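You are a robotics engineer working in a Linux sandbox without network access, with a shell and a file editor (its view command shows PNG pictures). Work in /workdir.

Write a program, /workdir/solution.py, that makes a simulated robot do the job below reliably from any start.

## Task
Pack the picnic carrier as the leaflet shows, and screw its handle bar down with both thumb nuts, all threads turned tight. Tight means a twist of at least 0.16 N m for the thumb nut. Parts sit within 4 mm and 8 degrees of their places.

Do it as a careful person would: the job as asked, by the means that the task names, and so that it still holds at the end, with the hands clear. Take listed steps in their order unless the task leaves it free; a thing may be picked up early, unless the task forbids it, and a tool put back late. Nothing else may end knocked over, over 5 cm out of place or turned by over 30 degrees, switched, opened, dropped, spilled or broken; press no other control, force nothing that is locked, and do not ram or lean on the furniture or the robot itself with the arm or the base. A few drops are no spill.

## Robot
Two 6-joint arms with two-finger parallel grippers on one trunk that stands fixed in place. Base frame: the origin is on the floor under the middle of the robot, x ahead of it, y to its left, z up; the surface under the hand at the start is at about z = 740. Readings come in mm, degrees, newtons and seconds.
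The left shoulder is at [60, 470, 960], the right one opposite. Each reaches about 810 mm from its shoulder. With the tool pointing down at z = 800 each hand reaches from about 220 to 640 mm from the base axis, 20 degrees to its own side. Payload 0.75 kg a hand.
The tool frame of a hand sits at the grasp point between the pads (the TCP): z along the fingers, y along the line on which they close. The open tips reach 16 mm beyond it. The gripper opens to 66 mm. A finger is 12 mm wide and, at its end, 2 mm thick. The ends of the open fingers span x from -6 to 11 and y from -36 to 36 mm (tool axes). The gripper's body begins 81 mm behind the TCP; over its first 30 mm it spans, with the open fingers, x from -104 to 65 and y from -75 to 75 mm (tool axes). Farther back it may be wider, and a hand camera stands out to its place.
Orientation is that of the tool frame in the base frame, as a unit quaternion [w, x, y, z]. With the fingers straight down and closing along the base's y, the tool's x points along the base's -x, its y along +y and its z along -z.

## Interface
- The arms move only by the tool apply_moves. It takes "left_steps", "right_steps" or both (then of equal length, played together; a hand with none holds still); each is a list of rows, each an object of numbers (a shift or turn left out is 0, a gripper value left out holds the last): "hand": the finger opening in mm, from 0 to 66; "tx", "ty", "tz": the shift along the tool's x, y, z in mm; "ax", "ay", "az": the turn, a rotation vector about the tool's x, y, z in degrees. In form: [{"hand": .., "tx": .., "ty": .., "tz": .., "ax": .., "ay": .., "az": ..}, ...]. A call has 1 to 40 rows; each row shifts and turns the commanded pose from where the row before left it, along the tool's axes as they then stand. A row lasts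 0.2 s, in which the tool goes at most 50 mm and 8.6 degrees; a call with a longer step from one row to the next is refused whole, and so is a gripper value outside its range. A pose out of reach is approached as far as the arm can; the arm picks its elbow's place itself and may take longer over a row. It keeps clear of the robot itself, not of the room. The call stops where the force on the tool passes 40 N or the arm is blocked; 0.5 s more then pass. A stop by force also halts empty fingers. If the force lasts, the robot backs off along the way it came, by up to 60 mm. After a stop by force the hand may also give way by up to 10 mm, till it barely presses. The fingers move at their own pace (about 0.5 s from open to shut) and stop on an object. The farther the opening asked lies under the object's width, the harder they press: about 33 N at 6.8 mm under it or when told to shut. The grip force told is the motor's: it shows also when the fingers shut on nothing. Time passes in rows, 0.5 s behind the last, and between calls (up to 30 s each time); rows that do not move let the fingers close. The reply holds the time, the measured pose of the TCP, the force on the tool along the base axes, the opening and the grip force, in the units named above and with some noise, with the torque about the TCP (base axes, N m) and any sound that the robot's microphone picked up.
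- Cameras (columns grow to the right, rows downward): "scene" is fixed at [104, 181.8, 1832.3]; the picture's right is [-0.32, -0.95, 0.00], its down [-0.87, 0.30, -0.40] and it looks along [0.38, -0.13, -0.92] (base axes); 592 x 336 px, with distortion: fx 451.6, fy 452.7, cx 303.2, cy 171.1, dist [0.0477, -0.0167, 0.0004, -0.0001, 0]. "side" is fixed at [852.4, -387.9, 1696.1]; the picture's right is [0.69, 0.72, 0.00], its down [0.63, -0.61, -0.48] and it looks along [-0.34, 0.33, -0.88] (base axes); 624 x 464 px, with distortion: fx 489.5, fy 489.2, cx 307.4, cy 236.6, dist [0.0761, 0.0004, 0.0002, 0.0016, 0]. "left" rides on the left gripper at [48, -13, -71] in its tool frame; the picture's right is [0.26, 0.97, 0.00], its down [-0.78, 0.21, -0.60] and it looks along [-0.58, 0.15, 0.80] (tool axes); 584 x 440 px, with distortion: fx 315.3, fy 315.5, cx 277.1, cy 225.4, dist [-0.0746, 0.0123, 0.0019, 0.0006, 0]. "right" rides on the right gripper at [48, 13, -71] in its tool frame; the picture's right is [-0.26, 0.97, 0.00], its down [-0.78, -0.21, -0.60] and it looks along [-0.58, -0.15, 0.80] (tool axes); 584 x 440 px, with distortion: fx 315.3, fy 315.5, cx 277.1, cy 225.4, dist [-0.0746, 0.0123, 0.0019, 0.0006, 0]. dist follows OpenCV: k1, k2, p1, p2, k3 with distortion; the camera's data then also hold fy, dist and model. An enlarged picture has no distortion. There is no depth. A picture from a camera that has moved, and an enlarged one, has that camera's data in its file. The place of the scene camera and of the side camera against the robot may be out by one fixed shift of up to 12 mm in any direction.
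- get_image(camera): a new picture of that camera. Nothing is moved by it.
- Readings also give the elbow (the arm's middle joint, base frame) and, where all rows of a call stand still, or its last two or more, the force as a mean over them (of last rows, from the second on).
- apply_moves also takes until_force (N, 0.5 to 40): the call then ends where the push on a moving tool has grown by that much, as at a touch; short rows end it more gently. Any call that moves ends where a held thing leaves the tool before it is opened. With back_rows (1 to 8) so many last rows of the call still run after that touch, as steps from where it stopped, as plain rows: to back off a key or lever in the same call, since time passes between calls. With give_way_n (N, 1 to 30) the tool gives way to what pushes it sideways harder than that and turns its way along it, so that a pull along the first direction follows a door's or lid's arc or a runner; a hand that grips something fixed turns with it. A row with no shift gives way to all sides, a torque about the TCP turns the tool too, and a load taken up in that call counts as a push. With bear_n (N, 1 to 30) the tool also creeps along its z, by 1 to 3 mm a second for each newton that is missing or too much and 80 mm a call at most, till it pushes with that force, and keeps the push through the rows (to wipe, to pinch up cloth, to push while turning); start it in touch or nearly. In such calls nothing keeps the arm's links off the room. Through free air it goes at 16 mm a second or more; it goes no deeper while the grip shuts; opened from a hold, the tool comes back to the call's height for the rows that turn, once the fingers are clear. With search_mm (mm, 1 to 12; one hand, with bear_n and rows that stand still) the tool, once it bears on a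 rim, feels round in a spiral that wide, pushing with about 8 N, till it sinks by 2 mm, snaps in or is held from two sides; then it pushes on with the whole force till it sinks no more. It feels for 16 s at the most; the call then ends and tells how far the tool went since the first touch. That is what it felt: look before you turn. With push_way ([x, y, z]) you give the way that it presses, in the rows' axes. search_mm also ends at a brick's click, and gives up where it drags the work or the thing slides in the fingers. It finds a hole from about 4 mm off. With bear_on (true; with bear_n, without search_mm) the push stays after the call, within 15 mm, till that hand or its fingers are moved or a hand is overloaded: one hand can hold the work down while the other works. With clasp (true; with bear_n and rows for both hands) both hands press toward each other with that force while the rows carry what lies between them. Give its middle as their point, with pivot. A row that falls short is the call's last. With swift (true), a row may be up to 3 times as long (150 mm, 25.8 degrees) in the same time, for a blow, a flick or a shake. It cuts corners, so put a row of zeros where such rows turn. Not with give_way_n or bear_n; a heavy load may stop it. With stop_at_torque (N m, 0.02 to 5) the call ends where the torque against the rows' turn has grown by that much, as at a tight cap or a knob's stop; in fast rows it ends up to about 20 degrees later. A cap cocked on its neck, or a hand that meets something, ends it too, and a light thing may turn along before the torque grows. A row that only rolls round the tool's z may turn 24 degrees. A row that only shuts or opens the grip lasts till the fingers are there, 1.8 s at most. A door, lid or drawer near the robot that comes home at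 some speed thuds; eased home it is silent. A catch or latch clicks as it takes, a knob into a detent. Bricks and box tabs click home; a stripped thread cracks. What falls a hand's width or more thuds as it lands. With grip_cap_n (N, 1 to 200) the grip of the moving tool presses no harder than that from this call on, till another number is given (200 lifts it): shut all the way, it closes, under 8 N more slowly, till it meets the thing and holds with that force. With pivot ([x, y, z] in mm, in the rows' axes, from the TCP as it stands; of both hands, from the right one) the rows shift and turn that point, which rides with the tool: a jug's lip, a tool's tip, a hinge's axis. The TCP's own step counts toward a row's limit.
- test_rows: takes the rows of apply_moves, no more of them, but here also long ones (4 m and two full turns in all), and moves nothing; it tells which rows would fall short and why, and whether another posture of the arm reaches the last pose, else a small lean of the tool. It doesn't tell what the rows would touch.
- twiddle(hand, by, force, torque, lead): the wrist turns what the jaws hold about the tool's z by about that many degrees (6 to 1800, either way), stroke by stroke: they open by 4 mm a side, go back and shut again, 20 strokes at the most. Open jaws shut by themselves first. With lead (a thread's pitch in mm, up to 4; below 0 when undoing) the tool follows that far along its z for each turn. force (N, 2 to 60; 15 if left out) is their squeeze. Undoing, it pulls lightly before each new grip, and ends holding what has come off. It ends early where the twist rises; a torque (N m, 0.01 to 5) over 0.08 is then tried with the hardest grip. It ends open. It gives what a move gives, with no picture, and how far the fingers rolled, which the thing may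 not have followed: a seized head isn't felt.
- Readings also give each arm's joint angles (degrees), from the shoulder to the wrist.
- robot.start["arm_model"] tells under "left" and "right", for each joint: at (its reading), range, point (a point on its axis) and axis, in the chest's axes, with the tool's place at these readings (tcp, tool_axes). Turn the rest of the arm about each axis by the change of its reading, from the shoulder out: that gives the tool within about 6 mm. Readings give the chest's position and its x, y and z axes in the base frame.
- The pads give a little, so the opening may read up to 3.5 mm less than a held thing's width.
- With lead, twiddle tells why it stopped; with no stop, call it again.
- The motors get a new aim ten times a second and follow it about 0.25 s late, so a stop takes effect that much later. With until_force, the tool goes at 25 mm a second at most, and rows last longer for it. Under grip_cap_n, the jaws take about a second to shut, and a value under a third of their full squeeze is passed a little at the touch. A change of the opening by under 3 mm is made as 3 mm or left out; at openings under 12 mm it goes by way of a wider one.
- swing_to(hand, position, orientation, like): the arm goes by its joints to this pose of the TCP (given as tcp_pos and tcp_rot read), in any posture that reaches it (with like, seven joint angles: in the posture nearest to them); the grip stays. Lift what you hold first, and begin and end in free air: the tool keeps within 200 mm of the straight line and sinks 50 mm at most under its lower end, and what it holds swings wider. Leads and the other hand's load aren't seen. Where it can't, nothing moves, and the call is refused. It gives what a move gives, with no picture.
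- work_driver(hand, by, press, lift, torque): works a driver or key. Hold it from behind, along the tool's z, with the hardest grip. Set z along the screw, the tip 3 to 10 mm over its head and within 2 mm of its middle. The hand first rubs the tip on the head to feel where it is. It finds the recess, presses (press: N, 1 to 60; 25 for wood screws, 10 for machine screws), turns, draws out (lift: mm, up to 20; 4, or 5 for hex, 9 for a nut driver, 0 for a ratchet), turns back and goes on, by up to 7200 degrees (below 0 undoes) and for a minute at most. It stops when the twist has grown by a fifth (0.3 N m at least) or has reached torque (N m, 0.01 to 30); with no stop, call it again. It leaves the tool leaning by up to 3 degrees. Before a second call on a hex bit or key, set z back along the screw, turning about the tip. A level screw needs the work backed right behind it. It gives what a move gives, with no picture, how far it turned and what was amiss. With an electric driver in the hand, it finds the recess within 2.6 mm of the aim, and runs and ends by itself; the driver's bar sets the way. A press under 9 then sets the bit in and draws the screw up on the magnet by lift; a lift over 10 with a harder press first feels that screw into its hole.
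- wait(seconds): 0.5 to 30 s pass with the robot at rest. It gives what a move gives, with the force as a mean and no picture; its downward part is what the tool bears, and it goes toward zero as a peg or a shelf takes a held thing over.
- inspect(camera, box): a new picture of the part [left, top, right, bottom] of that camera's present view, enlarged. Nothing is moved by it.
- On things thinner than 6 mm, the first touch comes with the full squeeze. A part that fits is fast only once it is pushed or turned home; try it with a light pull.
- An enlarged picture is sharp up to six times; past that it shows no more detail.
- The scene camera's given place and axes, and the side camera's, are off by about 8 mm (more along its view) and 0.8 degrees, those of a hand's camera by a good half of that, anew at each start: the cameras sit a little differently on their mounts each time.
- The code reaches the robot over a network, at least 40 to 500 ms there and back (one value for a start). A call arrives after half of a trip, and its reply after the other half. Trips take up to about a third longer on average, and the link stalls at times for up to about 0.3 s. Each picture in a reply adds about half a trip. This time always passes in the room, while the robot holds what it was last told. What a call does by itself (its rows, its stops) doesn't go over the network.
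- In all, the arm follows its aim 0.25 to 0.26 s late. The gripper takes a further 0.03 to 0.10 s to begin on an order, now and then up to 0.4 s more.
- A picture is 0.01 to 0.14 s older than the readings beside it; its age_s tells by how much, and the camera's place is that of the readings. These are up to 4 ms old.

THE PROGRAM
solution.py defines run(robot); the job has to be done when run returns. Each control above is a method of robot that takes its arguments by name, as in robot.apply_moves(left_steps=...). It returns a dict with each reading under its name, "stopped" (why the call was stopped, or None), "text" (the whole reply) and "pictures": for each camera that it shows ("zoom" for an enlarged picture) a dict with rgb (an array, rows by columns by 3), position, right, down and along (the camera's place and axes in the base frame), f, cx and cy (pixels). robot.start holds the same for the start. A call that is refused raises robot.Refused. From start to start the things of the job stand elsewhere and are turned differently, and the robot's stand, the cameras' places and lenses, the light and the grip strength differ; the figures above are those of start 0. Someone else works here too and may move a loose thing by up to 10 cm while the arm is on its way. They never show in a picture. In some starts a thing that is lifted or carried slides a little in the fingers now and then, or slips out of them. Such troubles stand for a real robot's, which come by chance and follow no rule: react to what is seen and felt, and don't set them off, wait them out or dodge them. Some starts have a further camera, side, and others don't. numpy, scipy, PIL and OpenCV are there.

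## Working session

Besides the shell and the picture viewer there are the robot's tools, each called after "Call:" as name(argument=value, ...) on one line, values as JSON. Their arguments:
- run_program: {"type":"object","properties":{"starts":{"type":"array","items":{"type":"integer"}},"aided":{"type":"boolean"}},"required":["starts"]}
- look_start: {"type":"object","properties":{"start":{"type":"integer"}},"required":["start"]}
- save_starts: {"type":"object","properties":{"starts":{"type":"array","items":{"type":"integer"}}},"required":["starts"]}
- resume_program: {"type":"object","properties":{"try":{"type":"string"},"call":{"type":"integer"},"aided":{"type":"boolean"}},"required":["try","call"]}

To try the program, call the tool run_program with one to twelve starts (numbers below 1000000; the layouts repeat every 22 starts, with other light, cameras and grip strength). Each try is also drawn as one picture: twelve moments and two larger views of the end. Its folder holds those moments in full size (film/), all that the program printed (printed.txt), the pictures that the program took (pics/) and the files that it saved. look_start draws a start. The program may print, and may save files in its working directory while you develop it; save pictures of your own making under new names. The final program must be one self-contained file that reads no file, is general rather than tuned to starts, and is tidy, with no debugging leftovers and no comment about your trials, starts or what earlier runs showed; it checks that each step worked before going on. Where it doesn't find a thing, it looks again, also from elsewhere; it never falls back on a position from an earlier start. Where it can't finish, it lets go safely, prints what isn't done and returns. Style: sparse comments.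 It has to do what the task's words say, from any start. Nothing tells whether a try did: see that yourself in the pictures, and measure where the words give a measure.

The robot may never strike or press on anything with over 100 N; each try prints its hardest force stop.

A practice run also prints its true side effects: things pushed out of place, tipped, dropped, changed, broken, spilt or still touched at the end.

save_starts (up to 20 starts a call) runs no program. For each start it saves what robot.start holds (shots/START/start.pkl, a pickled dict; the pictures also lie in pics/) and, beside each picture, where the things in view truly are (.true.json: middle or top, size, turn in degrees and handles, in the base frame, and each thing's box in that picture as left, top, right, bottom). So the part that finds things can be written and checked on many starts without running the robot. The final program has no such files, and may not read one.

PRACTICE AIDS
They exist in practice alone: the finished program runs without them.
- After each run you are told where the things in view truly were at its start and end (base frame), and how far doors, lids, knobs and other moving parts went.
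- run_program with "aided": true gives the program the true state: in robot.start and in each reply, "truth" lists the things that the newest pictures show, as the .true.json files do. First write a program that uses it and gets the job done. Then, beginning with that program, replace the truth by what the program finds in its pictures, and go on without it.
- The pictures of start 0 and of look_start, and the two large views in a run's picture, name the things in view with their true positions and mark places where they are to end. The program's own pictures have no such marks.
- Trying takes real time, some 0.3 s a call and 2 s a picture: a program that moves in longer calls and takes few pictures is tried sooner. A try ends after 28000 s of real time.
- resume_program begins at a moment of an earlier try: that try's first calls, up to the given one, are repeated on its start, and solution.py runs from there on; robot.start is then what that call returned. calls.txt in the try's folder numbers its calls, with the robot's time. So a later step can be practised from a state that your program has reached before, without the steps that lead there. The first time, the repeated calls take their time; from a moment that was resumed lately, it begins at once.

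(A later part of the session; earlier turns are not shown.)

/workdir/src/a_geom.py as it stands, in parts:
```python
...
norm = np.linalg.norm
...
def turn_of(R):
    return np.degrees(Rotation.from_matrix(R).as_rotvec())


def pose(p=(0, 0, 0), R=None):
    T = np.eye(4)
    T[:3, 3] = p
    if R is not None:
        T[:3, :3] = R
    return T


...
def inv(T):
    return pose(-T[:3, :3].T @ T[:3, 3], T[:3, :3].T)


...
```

```bash
cd /workdir; cat dev/f2.py; cat dev/k1.py; cat dev/g2.py; cat dev/rect.py; cat mont.py; python3 lay.py >/dev/null; python3 - <<'E'
import pickle
s=pickle.load(open('shots/0/start.pkl','rb'))
print(s['arm_model']); print(s['text'][:1500])
E
```

```text
from bundle import *
from xlib import q2R
def records(run):
    out=[];st={}
    for n,k,r in pickle.load(open(f'/workdir/runs/{run}/log.pkl','rb')):
        st={**st,**{a:b for a,b in r.items() if a!='pictures'}}
        for c,p in r.get('pictures',{}).items(): out.append((k.get('camera',c),c,p,st))
    return out
def tcp(st,h): return pose(st[h+'_tcp_pos'],q2R(st[h+'_tcp_rot']))
def fingers(p,gap,zb=-25):
    g=type('g',(),p); out=[]
    for s in(1,-1):
        c=[]
        for z in(16,zb):
            d=16-z
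            for x in(g.xa+g.sa*d,g.xb+g.sb*d):
                c+=[(x,s*(gap/2+g.y0+g.ki*d),z),(x,s*(gap/2+g.y0+g.t0+g.k*d),z)]
        out.append(Block(c))
    return out
FG=dict(xa=-4.5,xb=4.5,sa=-.2,sb=.3,y0=0,ki=.02,t0=1.4,k=.35)
def fsample(v,S,M):
    P,T,n,uv,sil,I=sample(v,S,M); ok=sil&(P[:,2]>-12)
    return P[ok],T[ok],n[ok],uv[ok]
def tips(v,M,gap):
    return v.px(put(M,[[4.5,gap/2,16],[4.5,-gap/2,16]]))
if __name__=='__main__':
    groups=[]
    for run in('006_start8','006_start15','006_start4'):
        R=records(run)
        for h in('left','right'):
            r0=[r for r in R if r[0]==h][0]; M=inv(V(r0[2]).T)@tcp(r0[3],h)
            L=[r for r in R[4:] if r[0]==h][:8]
            groups.append([M,M,[(V(r[2]),r[3][h+'_finger_gap']) for r in L]])
    par=dict(FG); free=list(FG)
    for G in groups:
        best=(-1,None)
        for dz in(-6,-3,0,3,6):
            v,gap=G[2][0]; M=shifted(G[0],Z*dz); P,T,n,uv=fsample(v,fingers(par,gap),M); d,sc=shiftsearch(v,uv,n,40)
            if sc>best[0]: best=(sc,shifted(M,np.r_[d*put(M,P)[:,2].mean()/v.p['f'],0]))
        G[1]=best[1]
    for L in(20,20,14,14,10,8,6,4,3,2,2,2,2,2):
        N=len(free)+6*len(groups); H=np.zeros((N,N)); b=np.zeros(N); rs=[]
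        H[:8,:8]=np.diag(1/np.array([2,2,.1,.1,1,.03,1,.1])**2)*10
        for gi,G in enumerate(groups):
            M=G[1]; ix=np.r_[np.arange(8),8+6*gi+np.arange(6)]
            Pi=np.diag(1/np.array([4,4,4,.45,.45,.45])**2)*30
            H[np.ix_(ix[8:],ix[8:])]+=Pi; b[ix[8:]]-=Pi@offset(M,G[0])
            for v,gap in G[2]:
                P,T,n,uv=fsample(v,fingers(par,gap),M); r,w=match(v,uv,n,L); w=w/(1+(r/(L/3))**2)**2; rs.append(r[w>.2])
                K=[];eye=inv(M)[:3,3];step=.5
                P0,T0,_,_=outline(fingers(par,gap),eye,step); j0=cKDTree(np.c_[P0,np.abs(T0)*3]).query(np.c_[P,np.abs(T)*3])[1]
                for k in free:
                    Pa,Ta,_,_=outline(fingers({**par,k:par[k]+.001},gap),eye,step); dist,j=cKDTree(np.c_[Pa,np.abs(Ta)*3]).query(np.c_[P,np.abs(T)*3])
                    d=Pa[j]-P; d-=Ta[j]*(d*Ta[j]).sum(1,keepdims=True); d[dist>.6]=0
                    K.append(((v.px(put(M,P+d))-uv)*n).sum(1)/.001)
                J=np.c_[np.array(K).T,jac(v,M,P,n)]; H[np.ix_(ix,ix)]+=J.T@(J*w[:,None]); b[ix]+=J.T@(w*r)
        x=np.linalg.solve(H,b)
        for k,d in zip(free,x): par[k]+=d
        for gi,G in enumerate(groups): G[1]=nudged(G[1],x[8+6*gi:14+6*gi])
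    print({k:round(float(v),3) for k,v in par.items()},np.concatenate(rs).std())
    for G in groups: print(offset(inv(G[1]),inv(G[0])))
    pickle.dump((par,[G[:2] for G in groups]),open('/tmp/fing.pkl','wb'))
    mont([draw(v,fingers(par,g),G[1]) for G in groups[:3] for v,g in (G[2][0],G[2][3],G[2][6])],'/tmp/m.png',3)
from f2 import *
FG,GR=pickle.load(open('/tmp/fing.pkl','rb'))
def hand_blocks(gap):
    out=fingers(FG,gap,-62)
    for s in(1,-1):
        out.append(Block([(x,s*(gap/2+y),z) for x,z,ys in((14,-27,(3,23)),(24,-35,(4,27)),(27,-44,(5,29)),(24,-54,(6,32)),(16,-75,(6,35)),(-5,-75,(6,35)),(-5,-27,(3,23))) for y in ys]))
    return out
def mask(v,M,gap):
    m=np.zeros((v.H,v.W),np.uint8)
    for b in hand_blocks(gap):
        pts=np.vstack([np.linspace(b.corners[i],b.corners[j],30) for i,j,_,_ in b.sides]); Q=put(M,pts); Q=Q[Q[:,2]>12]
        p=v.p; uv=np.c_[p['cx']+p['f']*Q[:,0]/Q[:,2],p['cy']+p['f']*Q[:,1]/Q[:,2]]; near=norm(Q[:,:2],axis=1)<1.4*Q[:,2]; uv[near]=v.px(Q[near])
        cv2.fillConvexPoly(m,cv2.convexHull(uv.astype(np.int32)),1)
    return cv2.dilate(m,np.ones((7,7),np.uint8))>0
FR.update({'W': 68, 'h': 12, 'cx': -47.3, 'o': 55, 'i': 50.2, 'rh': 17.5, 'rx': 47, 'ry': 33.0, 'ri': 23.4, 'ro': 27.06, 'rz': 29, 'sx': 91, 'si': 15.06, 'so': 18.3, 'sz': 29, 'px': 119.2, 'pt': 5.5, 'pw': 18, 'ph': 173.6, 'sr': 2.8, 'top': 192})
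if __name__=='__main__':
    S=frame(FR); data=[]; gi=0; ims=[]
    for run in('006_start8','006_start15','006_start4'):
        R=records(run); T=true_pose(R[0][3]['truth'][0])
        for h in('left','right'):
            Mf=GR[gi][1]; M0=GR[gi][0]; gi+=1
            for r in [r for r in R[4:] if r[0]==h][8:]:
                v=V(r[2]); v.mask=mask(v,Mf,66); tool=v.T@M0; M=Mf@inv(tool)@T
                M,sc=locate(v,S,M,45,(-4,-2,0,2,4)); true=T@inv(M)@Mf
                data.append(dict(run=run,h=h,v=v,M=M,sc=sc,tool=tool,st=r[3],Mf=Mf,T=T,model=R[0][3]['arm_model'][h]))
                if gi<3: print(h,round(sc,2),offset(true,tool),'tool axes',turn_of((inv(tool)@true)[:3,:3]),np.array(r[3][h+'_joint angles']))
    pickle.dump(data,open('/tmp/kin.pkl','wb'))
    v=V(records('006_start8')[12][2]); m=mask(v,GR[0][1],8); im=v.p['rgb'][...,::-1].copy(); im[m,1]+=50
    mont([draw(d['v'],S,d['M']) for d in data[::16][:8]]+[im],'/tmp/m.png',3)
from k1 import *
def G(p): return type('g',(),p)
def st(s):
    for x in s: x.tag='stand'
    return s
def tier(p):
    g=G(p); return walls(0,g.o,g.i,g.z0,46)+[box(-g.i,g.i,-g.i,g.i,g.z0,g.fl)]
def lid(p):
    g=G(p); return [box(-g.o,g.o,-g.o,g.o,g.z0,g.z1)]+st([Lathe([(0,g.z1),(g.r0,g.z1),(g.r1,g.zk),(g.r2,29),(0,29)])])
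def div(p):
    g=G(p); return st([box(-g.L,g.L,-g.t,g.t,0,g.h),box(-g.t,g.t,-g.L,g.L,0,g.h)])
def flask(p):
    g=G(p); return [Lathe([(0,0),(g.r-1.5,0),(g.r,2),(g.r,g.z1),(g.r2,g.z2),(g.rn,g.z3),(g.rn,g.z4)]),Lathe([(0,g.z4),(g.rs,g.z4),(g.rs,g.z5),(g.rt,116),(0,116)])]
def cup(p):
    g=G(p); return [Lathe([(0,0),(g.r,0),(g.r1,g.z1),(g.r2,g.z2),(g.rf,g.z3),(g.rf,29),(0,29)])]
def shaker(p):
    g=G(p); return [Lathe([(0,0),(g.r,0),(g.r,g.z1),(g.r-1.5,g.z2),(g.p0,g.z2),(g.p1,80),(0,80)])]
def nut(p):
    g=G(p); return [Lathe([(0,0),(g.rh,0),(g.rh,g.z0),(g.r,g.z0),(g.r,g.z1),(g.rt,16),(0,16)])]
def bar(p):
    g=G(p); s=st([box(-g.L,g.L,-g.W,g.W,0,g.t)])
    for k in(1,-1):
        s+=[Lathe([(g.rh+.3,g.t+.02),(g.rh,g.t+.02),(g.rh,g.t+.01),(g.rh+.3,g.t+.01),(g.rh+.3,g.t+.02)],pose((k*g.hx,0,0))),Lathe([(0,g.t),(g.rc,g.t),(g.rc,g.zc),(g.r,g.zc),(g.r,g.z-10)],pose((k*g.lx,0,0)))]
    return s+[Lathe([(g.r,-g.lx+10),(g.r,g.lx-10)],pose((0,0,g.z),turn([0,90,0])))]
M={'tier':(tier,dict(o=55,i=50,z0=5,fl=9)),'lid':(lid,dict(o=55,z0=4,z1=11,r0=11,r1=12,zk=27,r2=11)),'divider':(div,dict(L=49,t=2,h=31)),
'flask':(flask,dict(r=22,z1=78,r2=19,z2=88,rn=12,z3=95,z4=105,rs=12.5,z5=113,rt=10.5)),'cup':(cup,dict(r=21.5,r1=19.5,z1=18,r2=16,z2=25,rf=12,z3=25.2)),
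'shaker':(shaker,dict(r=14,z1=70,z2=72,p0=3.5,p1=4.8)),'nut':(nut,dict(rh=10,z0=4,r=13.3,z1=15,rt=12.5)),'bar':(bar,dict(L=131,W=18,t=9,rh=3.7,hx=119.3,rc=8,zc=11,r=5,z=44,lx=48))}
if __name__=='__main__':
  ims=[]
  for key in sys.argv[1:]:
    make,par=M[key]; views=[];Ms=[]
    for run in('005_start0','005_start8','007_start10','007_start12','007_start13'):
        R=records(run); tr=R[0][3]['truth'][:14]
        for c in('scene','side'):
            Zs=[r for r in R[4:] if r[0]==c][1:15]
            vf=V(Zs[0][2]); Tf=true_pose(tr[0]); Mf,_=locate(vf,frame(pickle.load(open('/tmp/fr.pkl','rb'))),inv(vf.T)@Tf,60,(-1.5,0,1.5),prior=(10,10,10,.8,.8,.8))
            for t,r in zip(tr,Zs):
                if t['name'].split()[-1]==key and r[1]=='zoom':
                    v=V(r[2]); m,sc=locate(v,make(par),Mf@inv(Tf)@true_pose(t),14,prior=(3,3,2,.4,.4,.5))
                    if sc>.25: views.append(v);Ms.append(m)
    print(key,len(views))
    for L in(6,4,3): par,Ms=bundle(views,Ms,make,par,list(par),3,L,prior=(3,3,.3,.1,.1,.3))
    for i in np.linspace(0,len(views)-1,4).astype(int):
        im=draw(views[i],make(par),Ms[i],2,True,5); ims.append(cv2.resize(im,None,fx=430/max(im.shape),fy=430/max(im.shape),interpolation=cv2.INTER_AREA))
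  mont(ims,f'/tmp/m_{sys.argv[1]}.png',4)
import sys,pickle,numpy as np,cv2
sys.path[:0]=['/workdir','/workdir/dev']
from xlib import *
from mont import mont
def pics(run):
    out=[]
    for n,k,r in pickle.load(open(f'/workdir/runs/{run}/log.pkl','rb')):
        for c,p in r.get('pictures',{}).items(): out.append((k.get('camera',c),c,p,r))
    return out
def proj(p,P):
    d=P-p['position']; z=d@p['along']; x=d@p['right']/z; y=d@p['down']/z
    if 'dist' in p:
        k1,k2,p1,p2,_=p['dist']; r=x*x+y*y; s=1+k1*r+k2*r*r
        x,y=x*s+2*p1*x*y+p2*(r+2*x*x),y*s+p1*(r+2*y*y)+2*p2*x*y
    return np.stack([p['cx']+p['f']*x,p['cy']+p.get('fy',p['f'])*y],-1)
def rect(p,c,yaw,z,hx,hy,k):
    X,Y=np.meshgrid(np.arange(-hx,hx,1/k),-np.arange(-hy,hy,1/k))
    P=np.stack([X,Y,0*X],-1)@rv([0,0,yaw]).T+[c[0],c[1],z]
    uv=proj(p,P).astype(np.float32)
    im=cv2.remap(p['rgb'][...,::-1].copy(),uv[...,0],uv[...,1],cv2.INTER_CUBIC)
    for x in range(-hx//10*10,hx,10): cv2.line(im,(int((x+hx)*k),0),(int((x+hx)*k),14 if x%50==0 else 6),(255,255,0))
    for y in range(-hy//10*10,hy,10): cv2.line(im,(0,int((hy-y)*k)),(14 if y%50==0 else 6,int((hy-y)*k)),(255,255,0))
    return im
if __name__=='__main__':
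    P=pics('005_start8'); T=P[0][3]['truth'][0]
    Z=[p for p in P if p[1]=='zoom']
    mont([rect(Z[0][2],T['centre'],T['yaw'],750,160,100,3),rect(Z[14][2],T['centre'],T['yaw'],750,160,100,3)]+[p[2]['rgb'][...,::-1] for p in P if p[1]=='left'][1:3],'/tmp/m.png',2)
import sys,cv2,numpy as np
def mont(files,out,cols=2,scale=1.0,label=False):
    ims=[cv2.imread(f) if isinstance(f,str) else f for f in files]
    ims=[cv2.resize(i,None,fx=scale,fy=scale,interpolation=cv2.INTER_AREA if scale<1 else cv2.INTER_CUBIC) for i in ims]
    h=max(i.shape[0] for i in ims); w=max(i.shape[1] for i in ims)
    rows=(len(ims)+cols-1)//cols
    o=np.zeros((rows*h,cols*w,3),np.uint8)
    for k,i in enumerate(ims):
        if label and isinstance(files[k],str):
            cv2.putText(i,files[k][-28:],(3,12),0,0.45,(0,255,255),1)
        o[k//cols*h:k//cols*h+i.shape[0],k%cols*w:k%cols*w+i.shape[1]]=i
    cv2.imwrite(out,o)
if __name__=='__main__':
    mont(sys.argv[4:],sys.argv[1],int(sys.argv[2]),float(sys.argv[3]),True)
{'left': {'at': [52.36, 19.31, 0.0, 72.58, 0.0, 89.5, 52.15], 'range': [[-175.0, 175.0], [-104.0, 70.0], [0.0, 0.0], [2.0, 178.0], [-175.0, 175.0], [-105.0, 126.0], [-175.0, 175.0]], 'point': [[60.0, 470.0, -48.1], [60.0, 470.0, 0.0], [60.0, 470.0, 0.0], [154.9, 346.9, 263.4], [277.0, 188.7, 256.9], [338.0, 109.5, 253.6], [336.5, 111.5, 148.9]], 'axis': [[0.0, 0.0, -1.0], [0.7919, 0.6107, 0.0], [0.0, 0.0, 0.0], [0.7919, 0.6107, 0.0], [-0.6104, 0.7914, 0.0329], [0.7919, 0.6107, 0.0], [0.0147, -0.0191, 0.9997]], 'slides': [False, False, False, False, False, False, False], 'tcp': [335.2, 113.3, 53.9], 'tool_axes': [[-0.9999, 0.0027, 0.0139], [0.003, 0.9998, 0.0191], [-0.0139, 0.0191, -0.9997]]}, 'right': {'at': [41.35, 10.77, 0.0, 86.01, 0.06, 84.45, 41.22], 'range': [[-175.0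, 175.0], [-104.0, 70.0], [0.0, 0.0], [2.0, 178.0], [-175.0, 175.0], [-105.0, 126.0], [-175.0, 175.0]], 'point': [[60.0, -470.0, -48.0], [60.0, -470.0, 0.0], [60.0, -470.0, 0.0], [146.0, -394.3, 283.6], [295.1, -263.1, 259.9], [369.6, -197.5, 248.1], [367.9, -198.9, 143.4]], 'axis': [[0.0, 0.0, 1.0], [-0.6607, 0.7507, 0.0], [0.0, 0.0, 0.0], [-0.6607, 0.7507, 0.0], [0.7454, 0.656, -0.1182], [-0.6606, 0.7508, 0.0011], [-0.0169, -0.0134, -0.9998]], 'slides': [False, False, False, False, False, False, False], 'tcp': [366.3, -200.2, 48.4], 'tool_axes': [[-0.9999, -0.0013, 0.0162], [-0.0016, 0.9999, -0.0134], [-0.0161, -0.0134, -0.9998]]}}
time: 0.0
left_tcp_pos: [335.2, 113.4, 1013.9]
left_tcp_rot: [-0.007, 0.002, 1.0, 0.01]
left_ft_force: [0.3, 0.1, -0.2]
left_wrist_torque: [-0.02, 0.0, 0.03]
left_finger_gap: 65.9
left_finger_force: 0.1
left_joint angles: [52.4, 19.3, 0.0, 72.6, 0.0, 89.5, 52.2]
left_elbow: [155.0, 347.0, 1222.9]
right_tcp_pos: [366.4, -200.1, 1008.4]
right_tcp_rot: [-0.008, -0.001, 1.0, -0.007]
right_ft_force: [-1.0, 0.0, 0.2]
right_wrist_torque: [0.02, -0.01, 0.01]
right_finger_gap: 65.9
right_finger_force: 0.1
right_joint angles: [41.4, 10.8, 0.0, 86.0, 0.1, 84.4, 41.2]
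right_elbow: [146.3, -394.0, 1244.0]
chest position: [-0.1, -0.1, 959.9]
chest axes: [[1.0, -0.0002, 0.0], [0.0002, 1.0, 0.0], [0.0, 0.0, 1.0]]
```

View /tmp/m.png

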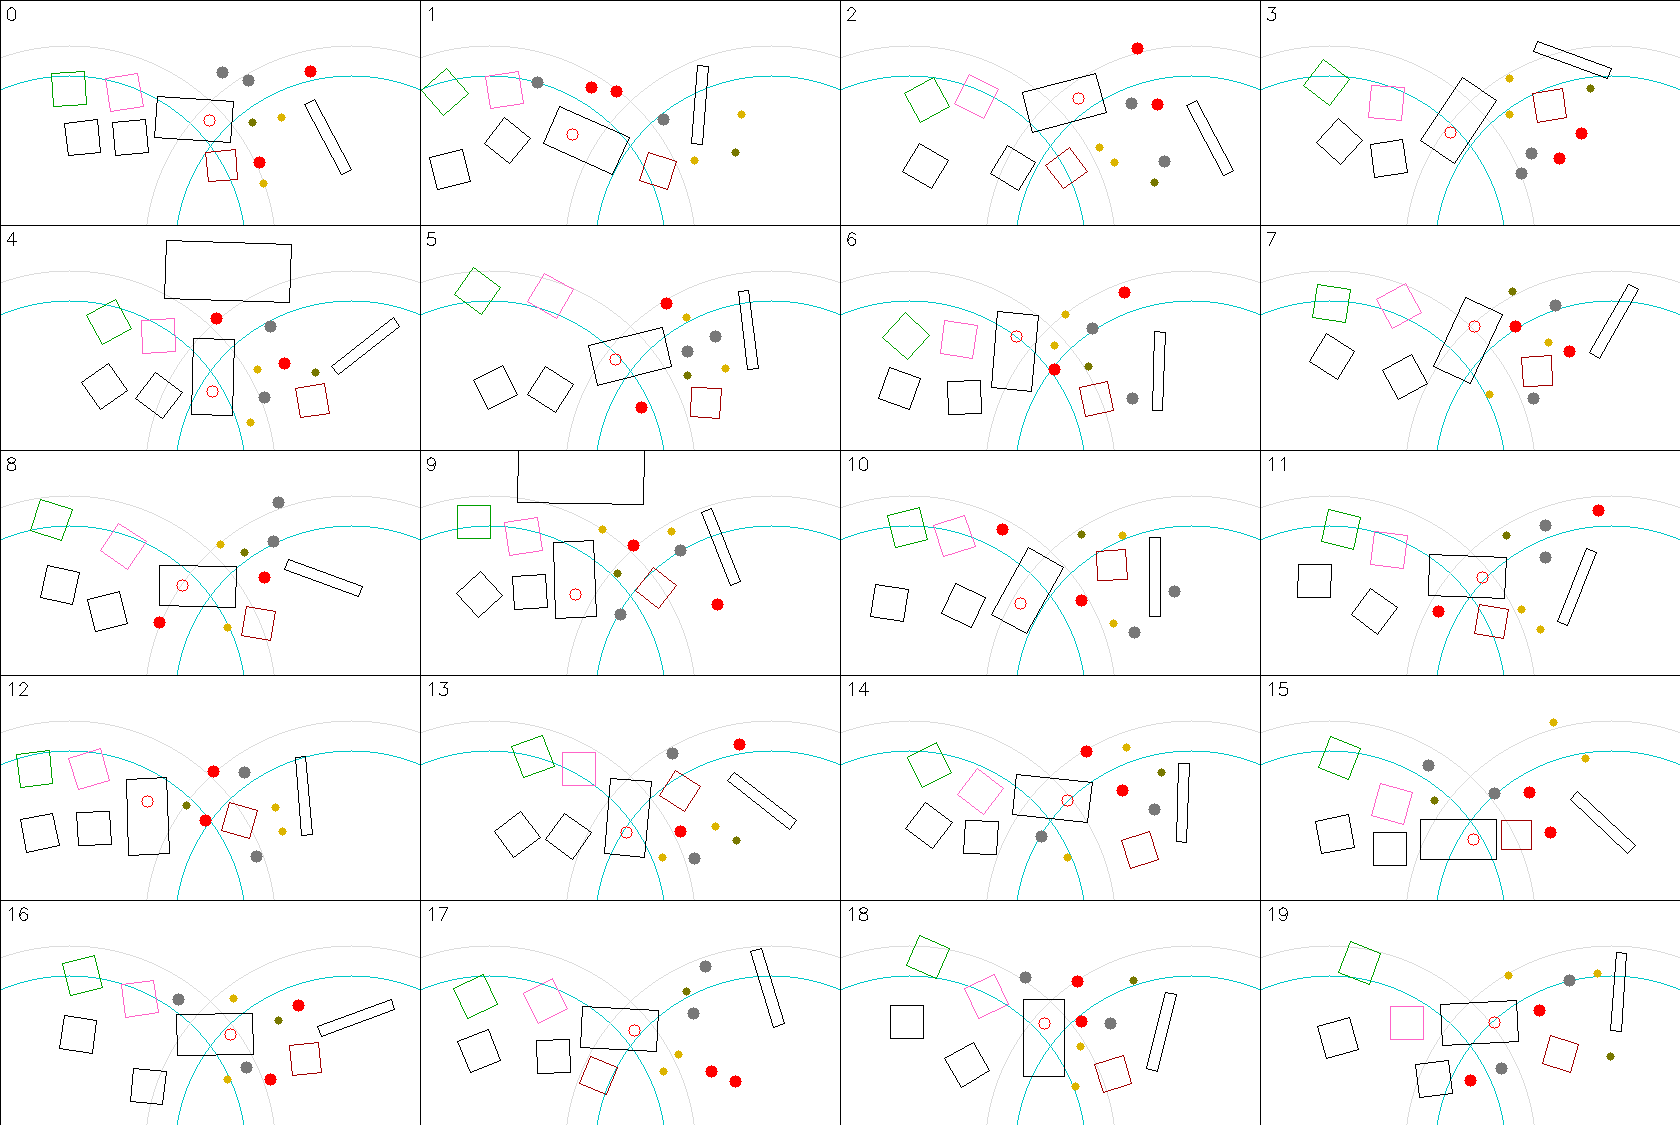

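View /workdir/start0/pics/000_side.png

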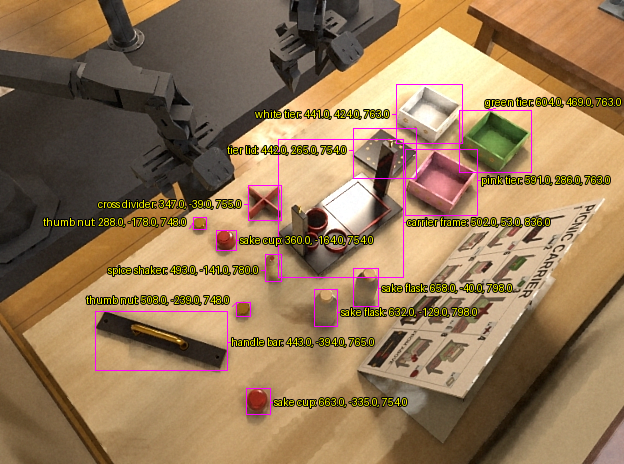

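```bash
cd /workdir; python3 - <<'E'
import pickle,numpy as np
for s in list(range(20))+list(range(22,42,3)):
    d=pickle.load(open(f'shots/{s}/start.pkl','rb')); m=d['arm_model']['left']; p=np.array(m['point']); 
    W=p[5]
    print(s,d['chest position'],p[1],d['arm_model']['right']['point'][1],np.linalg.norm(p[3]-p[1]).round(1),np.linalg.norm(p[5]-p[3]).round(1),np.linalg.norm(np.array(m['tcp'])-p[5]).round(1),d['left_tcp_pos'],d['right_tcp_pos'],d['pictures']['scene']['position'])
print(d.keys())
E
cat dev/x4.py; cat runs/007_start10/calls.txt | head -5; ls runs/007_start10
```

```text
0 [-0.1, -0.1, 959.9] [ 60. 470.   0.] [60.0, -470.0, 0.0] 305.8 300.0 199.8 [335.2, 113.4, 1013.9] [366.4, -200.1, 1008.4] [ 104.   181.8 1832.3]
1 [0.1, 0.0, 959.9] [ 60. 470.   0.] [60.0, -470.0, 0.0] 305.8 300.1 199.7 [372.0, 254.7, 996.7] [281.6, -61.6, 1047.0] [ -61.1  289.4 2181.7]
2 [0.0, 0.1, 960.0] [ 60. 470.   0.] [60.0, -470.0, 0.0] 305.8 300.0 199.8 [344.9, 74.9, 973.0] [351.5, -225.8, 1021.6] [  64.8  120.3 1868.5]
3 [-0.0, 0.2, 959.8] [ 60. 470.   0.] [60.0, -470.0, 0.0] 305.9 300.0 199.7 [384.6, 161.3, 973.7] [357.9, -215.6, 1049.9] [ 326.3  423.4 1915.2]
4 [0.1, -0.1, 960.1] [ 60. 470.   0.] [60.0, -470.0, 0.0] 305.9 299.9 199.8 [347.6, 56.3, 972.2] [300.5, -187.7, 1078.9] [ 501.5  -25.2 1936.7]
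5 [0.0, 0.1, 960.0] [ 60. 470.   0.] [60.0, -470.0, 0.0] 305.9 300.0 199.8 [334.5, 114.3, 1024.5] [355.5, -219.7, 1018.6] [  91.2  330.9 1879.5]
6 [-0.1, 0.1, 960.0] [ 60. 470.   0.] [60.0, -470.0, 0.0] 305.9 300.0 199.7 [323.4, 143.3, 996.7] [311.2, -167.9, 1054.8] [ 516.6  251.  1890.9]
7 [0.1, 0.0, 959.8] [ 60. 470.   0.] [60.0, -470.0, 0.0] 305.8 300.0 199.8 [346.7, 64.0, 1013.6] [405.4, -324.8, 1030.6] [ 164.8   71.5 1968.6]
8 [-0.0, -0.2, 959.9] [ 60. 470.   0.] [60.0, -470.0, 0.0] 305.9 300.0 199.7 [274.0, 93.1, 1062.4] [307.4, -175.0, 1058.0] [ 163.9   35.1 1898.9]
9 [-0.1, -0.0, 960.1] [ 60. 470.   0.] [60.0, -470.0, 0.0] 305.9 300.0 199.7 [422.9, 275.1, 1017.4] [343.7, -75.3, 1005.5] [ 234.8   94.5 1923.3]
10 [0.0, -0.1, 960.1] [ 60. 470.   0.] [60.0, -470.0, 0.0] 305.8 300.0 199.8 [324.1, 141.9, 1046.7] [326.2, -134.5, 1044.7] [ 202.   124.9 1914.4]
11 [-0.1, 0.1, 960.0] [ 60. 470.   0.] [60.0, -470.0, 0.0] 305.8 300.0 199.8 [275.1, 91.8, 1063.2] [302.2, -184.1, 1084.0] [ 670.8  -56.2 1933.7]
12 [0.1, 0.1, 960.0] [ 60. 470.   0.] [60.0, -470.0, 0.0] 305.8 300.0 199.7 [260.2, 127.7, 1081.9] [345.8, -62.0, 972.1] [ 258.2  135.7 1889.3]
13 [-0.0, -0.0, 960.2] [ 60. 470.   0.] [60.0, -470.0, 0.0] 305.9 300.0 199.8 [332.4, 122.4, 1051.6] [372.1, -243.0, 1038.7] [ 358.8   69.1 1897.2]
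14 [0.1, 0.0, 960.1] [ 60. 470.   0.] [60.0, -470.0, 0.0] 305.9 300.0 199.8 [337.9, 101.9, 971.6] [383.9, -161.6, 972.7] [ 114.8 -262.2 2173.6]
15 [0.0, -0.0, 960.2] [ 60. 470.   0.] [60.0, -470.0, 0.0] 305.9 300.0 199.8 [343.9, 80.4, 1031.5] [393.5, -255.4, 1043.6] [ 193.7  173.8 1882. ]
16 [-0.2, 0.0, 960.2] [ 60. 470.   0.] [60.0, -470.0, 0.0] 305.9 300.0 199.7 [319.4, 152.6, 1050.7] [326.2, -134.9, 1023.3] [ 214.8  255.  1869.1]
17 [0.0, 0.1, 959.9] [ 60. 470.   0.] [60.0, -470.0, 0.0] 305.8 300.0 199.8 [339.8, 94.1, 971.8] [444.9, -285.1, 1011.6] [ 572.7  188.6 1996.6]
18 [-0.0, 0.0, 959.9] [ 60. 470.   0.] [60.0, -470.0, 0.0] 305.9 300.0 199.7 [362.2, 209.0, 1008.2] [337.4, -102.1, 1035.4] [ 166.3  135.4 1810.7]
19 [0.0, -0.1, 960.0] [ 60. 470.   0.] [60.0, -470.0, 0.0] 305.9 300.0 199.8 [338.3, 101.6, 1030.6] [350.7, -228.3, 1029.7] [ 213.1 -103.7 1950.5]
22 [0.1, -0.1, 960.1] [ 60. 470.   0.] [60.0, -470.0, 0.0] 305.8 299.9 199.7 [321.4, 149.0, 1024.3] [326.6, -134.6, 1022.8] [ 568.5  137.3 1883.9]
25 [-0.0, 0.1, 960.0] [ 60. 470.   0.] [60.0, -470.0, 0.0] 305.8 300.1 199.7 [331.1, 122.0, 1012.1] [346.1, -234.8, 1042.7] [ 129.  -173.  1925.1]
28 [0.0, -0.0, 960.1] [ 60. 470.   0.] [60.0, -470.0, 0.0] 305.9 300.0 199.8 [322.7, 146.0, 1055.9] [268.1, -108.3, 1078.3] [ 517.8  197.  1898.4]
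31 [-0.3, -0.1, 960.3] [ 60. 470.   0.] [60.0, -470.0, 0.0] 305.9 300.0 199.7 [322.9, 266.4, 1037.2] [337.2, -100.4, 972.9] [ 222.  -198.7 1872.9]
34 [0.0, 0.0, 959.9] [ 60. 470.   0.] [60.0, -470.0, 0.0] 305.8 300.0 199.7 [364.6, 203.9, 995.4] [282.5, -56.4, 1049.0] [ 730.5  395.  1832.6]
37 [-0.0, 0.1, 960.1] [ 60. 470.   0.] [60.0, -470.0, 0.0] 305.9 300.0 199.8 [333.7, 116.8, 1028.4] [349.3, -229.2, 1047.2] [ 179.1   63.1 1894.2]
40 [-0.0, -0.2, 960.2] [ 60. 470.   0.] [60.0, -470.0, 0.0] 305.9 300.0 199.7 [269.7, 107.1, 1083.8] [335.3, -107.9, 1016.8] [ 156.7  176.8 1802.3]
dict_keys(['stopped', 'text', 'time', 'left_tcp_pos', 'left_tcp_rot', 'left_ft_force', 'left_wrist_torque', 'left_finger_gap', 'left_finger_force', 'left_joint angles', 'left_elbow', 'right_tcp_pos', 'right_tcp_rot', 'right_ft_force', 'right_wrist_torque', 'right_finger_gap', 'right_finger_force', 'right_joint angles', 'right_elbow', 'chest position', 'chest axes', 'pictures', 'arm_model'])
def run(robot):
    r=Rec(robot)
    try:
        T=robot.start['truth']
        r.go('left',[130,230,1150],ori(0)); r.go('right',[130,-230,1150],ori(0))
        for c in ('scene','side'):
            r.img(c)
            for t in T[:14]:
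                try: r.zoom_at(c,t['centre'],max(45,0.72*max(t['size'])))
                except robot.Refused: r.img(c)
        for h,s in (('left',1),('right',-1)):
            for t in T[1:14]:
                c=np.array(t['centre']); S=np.array([60,s*470]); d=c[:2]-S
                if s*c[1]<30 or np.hypot(*d)>620 or np.hypot(c[0]-T[0]['centre'][0],c[1]-T[0]['centre'][1])<230: continue
                az=np.degrees(np.arctan2(d[1],d[0])); u=d/np.hypot(*d)
                r.go(h,[*r.cmd[h][0][:2],1020]); r.go(h,[*(c[:2]-45*u),1020],ori(az))
                r.go(h,[*(c[:2]-45*u),max(895,t['foot_top_z'][1]+60)],still=2); r.img(h); r.zoom(h,[140,0,430,218])
            r.go(h,[*r.cmd[h][0][:2],1020]); r.go(h,[130,s*230,1150],ori(0))
    finally: r.save()
1 2.2 s apply_moves
2 4.8 s apply_moves
3 5.0 s get_image
4 5.3 s inspect
5 5.5 s inspect
calls.txt
film
film.png
log.pkl
pics
printed.txt
solution.py
```

```bash
cd /workdir; cat > src/d_arm.py <<'E'


def spin(axis, a):
    """Rotation matrices about a coordinate axis for an array of angles."""
    c, s = np.cos(np.radians(a)), np.sin(np.radians(a))
    R = np.zeros(np.shape(a) + (3, 3))
    i, j = (axis + 1) % 3, (axis + 2) % 3
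    R[..., axis, axis], R[..., i, i], R[..., j, j], R[..., j, i], R[..., i, j] = 1, c, c, s, -s
    return R


class Chain:
    """Kinematics of one arm: bearing, shoulder, elbow, forearm roll, wrist pitch, tool roll."""
    LOW = np.array([-170, -88, -5, -100, 4, -146.0])
    HIGH = np.array([170, 78, 160, 100, 123, 146.0])

    def __init__(self, model, chest):
        p = np.array(model['point'], float)
        self.shoulder = p[1] + np.round(chest)
        self.upper, self.fore, self.tool = norm(p[3] - p[1]), norm(p[5] - p[3]), norm(model['tcp'] - p[5])

    def links(self, q):
        """Elbow, wrist and tool pose."""
        base = spin(2, q[..., 0])
        fore = base @ spin(1, q[..., 1] + q[..., 2])
        elbow = self.shoulder + self.upper * (base @ spin(1, q[..., 1]))[..., 2]
        wrist = elbow + self.fore * fore[..., 2]
        T = np.zeros(q.shape[:-1] + (4, 4))
        T[..., :3, :3] = fore @ spin(2, q[..., 3]) @ spin(1, q[..., 4]) @ spin(2, q[..., 5])
        T[..., :3, 3], T[..., 3, 3] = wrist + self.tool * T[..., :3, 2], 1
        return elbow, wrist, T

    def fk(self, q):
        return self.links(q)[2]

    def ik(self, T):
        d = T[..., :3, 3] - self.tool * T[..., :3, 2] - self.shoulder
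        a, b, c = self.upper, self.fore, norm(d, axis=-1)
        bearing = np.degrees(np.arctan2(d[..., 1], d[..., 0]))
        bend = np.arccos(np.clip((c * c - a * a - b * b) / (2 * a * b), -1, 1))
        lean = np.degrees(np.arccos(d[..., 2] / c) - np.arctan2(b * np.sin(bend), a + b * np.cos(bend)))
        bend = np.degrees(bend)
        R = np.swapaxes(spin(2, bearing) @ spin(1, lean + bend), -1, -2) @ T[..., :3, :3]
        wrist = np.degrees([np.arctan2(R[..., 1, 2], R[..., 0, 2]), np.arccos(np.clip(R[..., 2, 2], -1, 1)),
                            np.arctan2(R[..., 2, 1], -R[..., 2, 0])])
        return np.stack([bearing, lean, bend, *wrist], -1)

    def sag(self, q):
        elbow, wrist, T = self.links(q)
        e, w, t = (np.hypot(*(p - self.shoulder)[:2]) for p in (elbow, wrist, T[:3, 3]))
        e *= np.sign(q[1])
        return np.array([0, 1.42e-3 * 0.85 * (e + w + 0.47 * t), 1.67e-3 * (0.85 * w + 0.4 * t - 1.25 * e), 0, 0, 0])
E
cat > dev/rec.py <<'E'
import pickle
np.set_printoptions(precision=2,suppress=True,linewidth=170)
class Rec:
    def __init__(s,robot): s.r=robot; s.start=robot.start; s.Refused=robot.Refused; s.log=[('start',{},robot.start)]
    def __getattr__(s,name):
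        def f(**k):
            r=getattr(s.r,name)(**k); s.log.append((name,k,r)); return r
        return f
    def save(s): pickle.dump(s.log,open('log.pkl','wb'))
E
cat > dev/y1.py <<'E'
def rd(r,h):
    w,x,y,z=r[h+'_tcp_rot']; return pose(r[h+'_tcp_pos'],Rotation.from_quat([x,y,z,w]).as_matrix())
def row(A,B,**k):
    D=inv(A)@B; return dict(zip('tx ty tz ax ay az'.split(),map(float,[*D[:3,3],*turn_of(D[:3,:3])])),**k)
def run(robot):
    robot=Rec(robot); rng=np.random.default_rng(0); out=[]
    try:
      for h,p,tilt,roll in (('left',(400,130,960),0,0),('right',(330,-100,980),0,70),('right',(620,-450,900),25,0)):
        ch=Chain(robot.start['arm_model'][h],robot.start['chest position'])
        az=np.degrees(np.arctan2(p[1]-ch.shoulder[1],p[0]-60))
        C=pose(p,spin(2,az)@spin(1,180-tilt)@spin(2,roll)); x,y,z,w=Rotation.from_matrix(C[:3,:3]).as_quat()
        r=robot.swing_to(hand=h,position=list(map(float,p)),orientation=[float(w),float(x),float(y),float(z)])
        qc=ch.ik(C); q0=qc.copy(); print(h,qc,ch.ik(rd(r,h)),r[h+'_joint angles'],ch.sag(qc))
        v=np.zeros(6)
        for i in range(70):
            if i%10==0: v=-np.sign(qc-q0+rng.normal(size=6)*.3); step=v*[.6,1.2,1,.5,.5,1]
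            else: step=v*rng.choice([0,.05,.1,.2,.4],6)
            qc=qc+step; C2=ch.fk(qc); rows=[row(C,C2)]+[{'tx':0.}]*(2 if i%20>=10 else 0)
            r=robot.apply_moves(**{h+'_steps':rows}); C=C2
            out.append((h,qc.copy(),ch.ik(rd(r,h)),ch.sag(qc),r))
        r=robot.apply_moves(**{h+'_steps':[{'tz':-30.}]*3})
        x,y,z,w=Rotation.from_matrix(spin(1,180)).as_quat()
        robot.swing_to(hand=h,position=[250.,float(ch.shoulder[1])*.6,1080.],orientation=[float(w),float(x),float(y),float(z)])
    finally: pickle.dump(out,open('out.pkl','wb'))
E
cat src/a_geom.py src/d_arm.py dev/rec.py dev/y1.py > solution.py
```

```text
(no output)
```

Call:
run_program(starts=[8], aided=true)

```text
start 8: the program ran to its end; ended at 212 s after 219 calls; force stops 0; side effects: none; picture: runs/008_start8/film.png
truly, at the start (base frame, mm): carrier frame middle [446.0, 41.0, 836.0], turned 89.0 degrees; green tier middle [667.0, 529.0, 763.0], turned -108.0 degrees; white tier middle [450.0, 500.0, 763.0], turned -103.0 degrees; pink tier middle [579.0, 289.0, 763.0], turned 146.0 degrees; cross divider middle [323.0, -161.0, 755.0], turned 80.0 degrees; tier lid middle [362.0, 341.0, 754.0], turned -76.0 degrees; sake flask middle [725.0, -229.0, 798.0], turned -57.0 degrees; sake cup middle [325.0, 169.0, 754.0], turned 38.0 degrees; sake flask middle [594.0, -213.0, 798.0], turned -74.0 degrees; sake cup middle [474.0, -181.0, 754.0], turned -41.0 degrees; spice shaker middle [560.0, -116.0, 780.0], turned 132.0 degrees; handle bar middle [473.0, -379.0, 765.0], turned 70.0 degrees; thumb nut middle [584.0, -34.0, 748.0], turned 72.0 degrees; thumb nut middle [308.0, -57.0, 748.0], turned 35.0 degrees
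truly, at the end (base frame, mm): carrier frame middle [446.0, 41.0, 836.0], turned 89.0 degrees; green tier middle [667.0, 529.0, 763.0], turned -108.0 degrees; white tier middle [450.0, 500.0, 763.0], turned -103.0 degrees; pink tier middle [579.0, 289.0, 763.0], turned 146.0 degrees; cross divider middle [323.0, -161.0, 755.0], turned 80.0 degrees; tier lid middle [362.0, 341.0, 754.0], turned -76.0 degrees; sake flask middle [725.0, -229.0, 798.0], turned -57.0 degrees; sake cup middle [325.0, 169.0, 754.0], turned 38.0 degrees; sake flask middle [594.0, -213.0, 798.0], turned -74.0 degrees; sake cup middle [474.0, -181.0, 754.0], turned -41.0 degrees; spice shaker middle [560.0, -116.0, 780.0], turned 132.0 degrees; handle bar middle [473.0, -379.0, 765.0], turned 70.0 degrees; thumb nut middle [584.0, -34.0, 748.0], turned 72.0 degrees; thumb nut middle [308.0, -57.0, 748.0], turned 35.0 degrees
left [-45.    37.02  61.51   0.    81.47  -0.  ] [-45.08  37.24  61.92  -0.07  81.3   -0.4 ] [45.1, 26.0, 0.0, 73.1, 0.1, 81.3, 0.4] [0.   1.08 0.62 0.   0.   0.  ]
right [53.88 31.72 66.04 -0.   82.24 70.  ] [53.68 31.98 67.29  0.05 82.32 69.3 ] [53.7, 20.8, 0.0, 78.4, 0.0, 82.4, 69.2] [0.   1.01 0.62 0.   0.   0.  ]
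right [ 2.05 40.29 71.7  -0.   43.01  0.  ] [ 2.04 40.68 72.78 -0.11 43.47  0.7 ] [2.1, 29.5, 0.0, 84.0, -0.1, 43.5, 0.7] [0.   1.13 0.64 0.   0.   0.  ]
```

```bash
cd /workdir; cat > /tmp/p.py <<'E'
import pickle,numpy as np,cv2,sys
out=pickle.load(open('runs/008_start8/out.pkl','rb'))
im=np.full((6*170,1500,3),255,np.uint8)
for j in range(6):
    for i,(h,qc,q,sag,r) in enumerate(out):
        x=20+i*7; e=qc[j]+sag[j]-q[j]; y0=85+170*j
        if i%70: 
            dq=q[j]-out[i-1][2][j]; dc=qc[j]-out[i-1][1][j]
            col=(0,0,255) if dq>.08 else (255,0,0) if dq<-.08 else (0,0,0)
            cv2.circle(im,(x,int(y0-e*70)),3,col,-1)
        if i%10==0: cv2.line(im,(x,y0-5),(x,y0+5),(0,150,0))
    for k in(-1,-.5,0,.5,1): cv2.line(im,(0,int(y0-k*70)),(1500,int(y0-k*70)),(200,200,200))
cv2.imwrite('/tmp/m.png',im)
np.set_printoptions(precision=2,suppress=True,linewidth=170)
for i in range(9,32):
    h,qc,q,sag,r=out[i]; print(i,qc-out[i-1][1],q-out[i-1][2],r[h+'_ft_force'])
E
python3 /tmp/p.py
```

```text
9 [-0.4   0.2  -0.2  -0.05  0.4   0.  ] [-0.47  0.36 -0.19  0.02  0.84 -0.08] [-8.1, 10.1, -2.9]
10 [ 0.6 -1.2  1.   0.5 -0.5  1. ] [ 0.33  0.02 -0.02  0.08 -0.35  0.79] [7.0, -7.8, 1.2]
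11 [ 0.1  -0.05  0.2   0.1  -0.05  0.05] [ 0.02  0.01  0.54  0.43 -0.36  0.07] [9.0, -9.4, 1.2]
12 [ 0.2  -0.1   0.1   0.05 -0.2   0.05] [ 0.12  0.03 -0.11  0.11  0.13 -0.01] [6.5, -8.5, 0.4]
13 [ 0.05 -0.4   0.05  0.05 -0.2   0.2 ] [ 0.12 -0.12  0.18 -0.16 -0.25  0.14] [6.7, -8.1, -1.7]
14 [ 0.    0.    0.05  0.4  -0.1   0.2 ] [ 0.   -0.12 -0.03  0.55 -0.24 -0.08] [8.7, -10.9, -0.1]
15 [ 0.05 -0.05  0.2   0.4   0.    0.  ] [ 0.02 -0.11  0.28  0.32 -0.03  0.08] [9.4, -10.9, 0.1]
16 [ 0.2  -0.05  0.1   0.   -0.4   0.1 ] [ 0.17 -0.03  0.02  0.01  0.01  0.07] [7.0, -8.9, -0.1]
17 [ 0.4  -0.2   0.2   0.05 -0.2   0.  ] [ 0.48 -0.45  0.62  0.04 -0.79  0.33] [6.1, -5.8, -1.1]
18 [ 0.1 -0.1  0.4  0.  -0.4  0. ] [ 0.07 -0.02  0.    0.    0.02  0.07] [5.2, -6.2, -0.9]
19 [ 0.2  -0.1   0.4   0.05 -0.4   0.2 ] [ 0.22 -0.02  0.45  0.05 -0.54 -0.04] [9.0, -9.5, 0.9]
20 [-0.6 -1.2 -1.   0.5  0.5  1. ] [-0.08 -1.18 -0.08  0.58  0.26  0.84] [-0.5, -0.5, -4.5]
21 [-0.1 -0.1 -0.1  0.4  0.   0.1] [-0.08 -0.1  -0.2   0.25  0.02  0.34] [0.8, -1.3, -5.3]
22 [ 0.   -0.1  -0.4   0.2   0.05  0.4 ] [-0.2  -0.02 -0.43  0.5   0.16  0.09] [0.1, -1.1, -4.8]
23 [-0.2 -0.4  0.   0.1  0.4  0.2] [-0.17 -0.35 -0.2   0.    0.55  0.35] [0.3, 0.4, -5.6]
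24 [-0.1  -0.1  -0.1   0.1   0.05  0.2 ] [-0.06  0.   -0.41 -0.    0.41 -0.05] [0.9, 0.7, -4.5]
25 [ 0.   -0.1  -0.05  0.2   0.2   0.2 ] [-0.04 -0.21 -0.05  0.2   0.09  0.34] [4.6, -4.2, -3.1]
26 [-0.4 -0.4  0.   0.   0.   0.2] [-0.36 -0.28  0.09 -0.07  0.04  0.11] [0.7, 0.1, -4.7]
27 [-0.4 -0.4 -0.2  0.4  0.4  0. ] [-0.36 -0.29 -0.22  0.49  0.22 -0.01] [0.4, -0.8, -5.4]
28 [ 0.  -0.4  0.   0.4  0.4  0.4] [ 0.01 -0.55 -0.01  0.05  0.45  0.63] [2.0, -2.4, -5.0]
29 [-0.05  0.   -0.1   0.4   0.05  0.4 ] [-0.1  -0.05 -0.05  0.77  0.05  0.32] [0.0, 0.0, -4.8]
30 [ 0.6  1.2  1.  -0.5 -0.5 -1. ] [ 0.07 -0.08  0.1  -0.34 -0.4  -0.41] [0.6, -0.2, 2.6]
31 [ 0.1  0.1  0.2 -0.1  0.  -0.4] [ 0.22  0.16  0.13 -0.28  0.09 -0.26] [-0.8, 1.6, 1.9]
```

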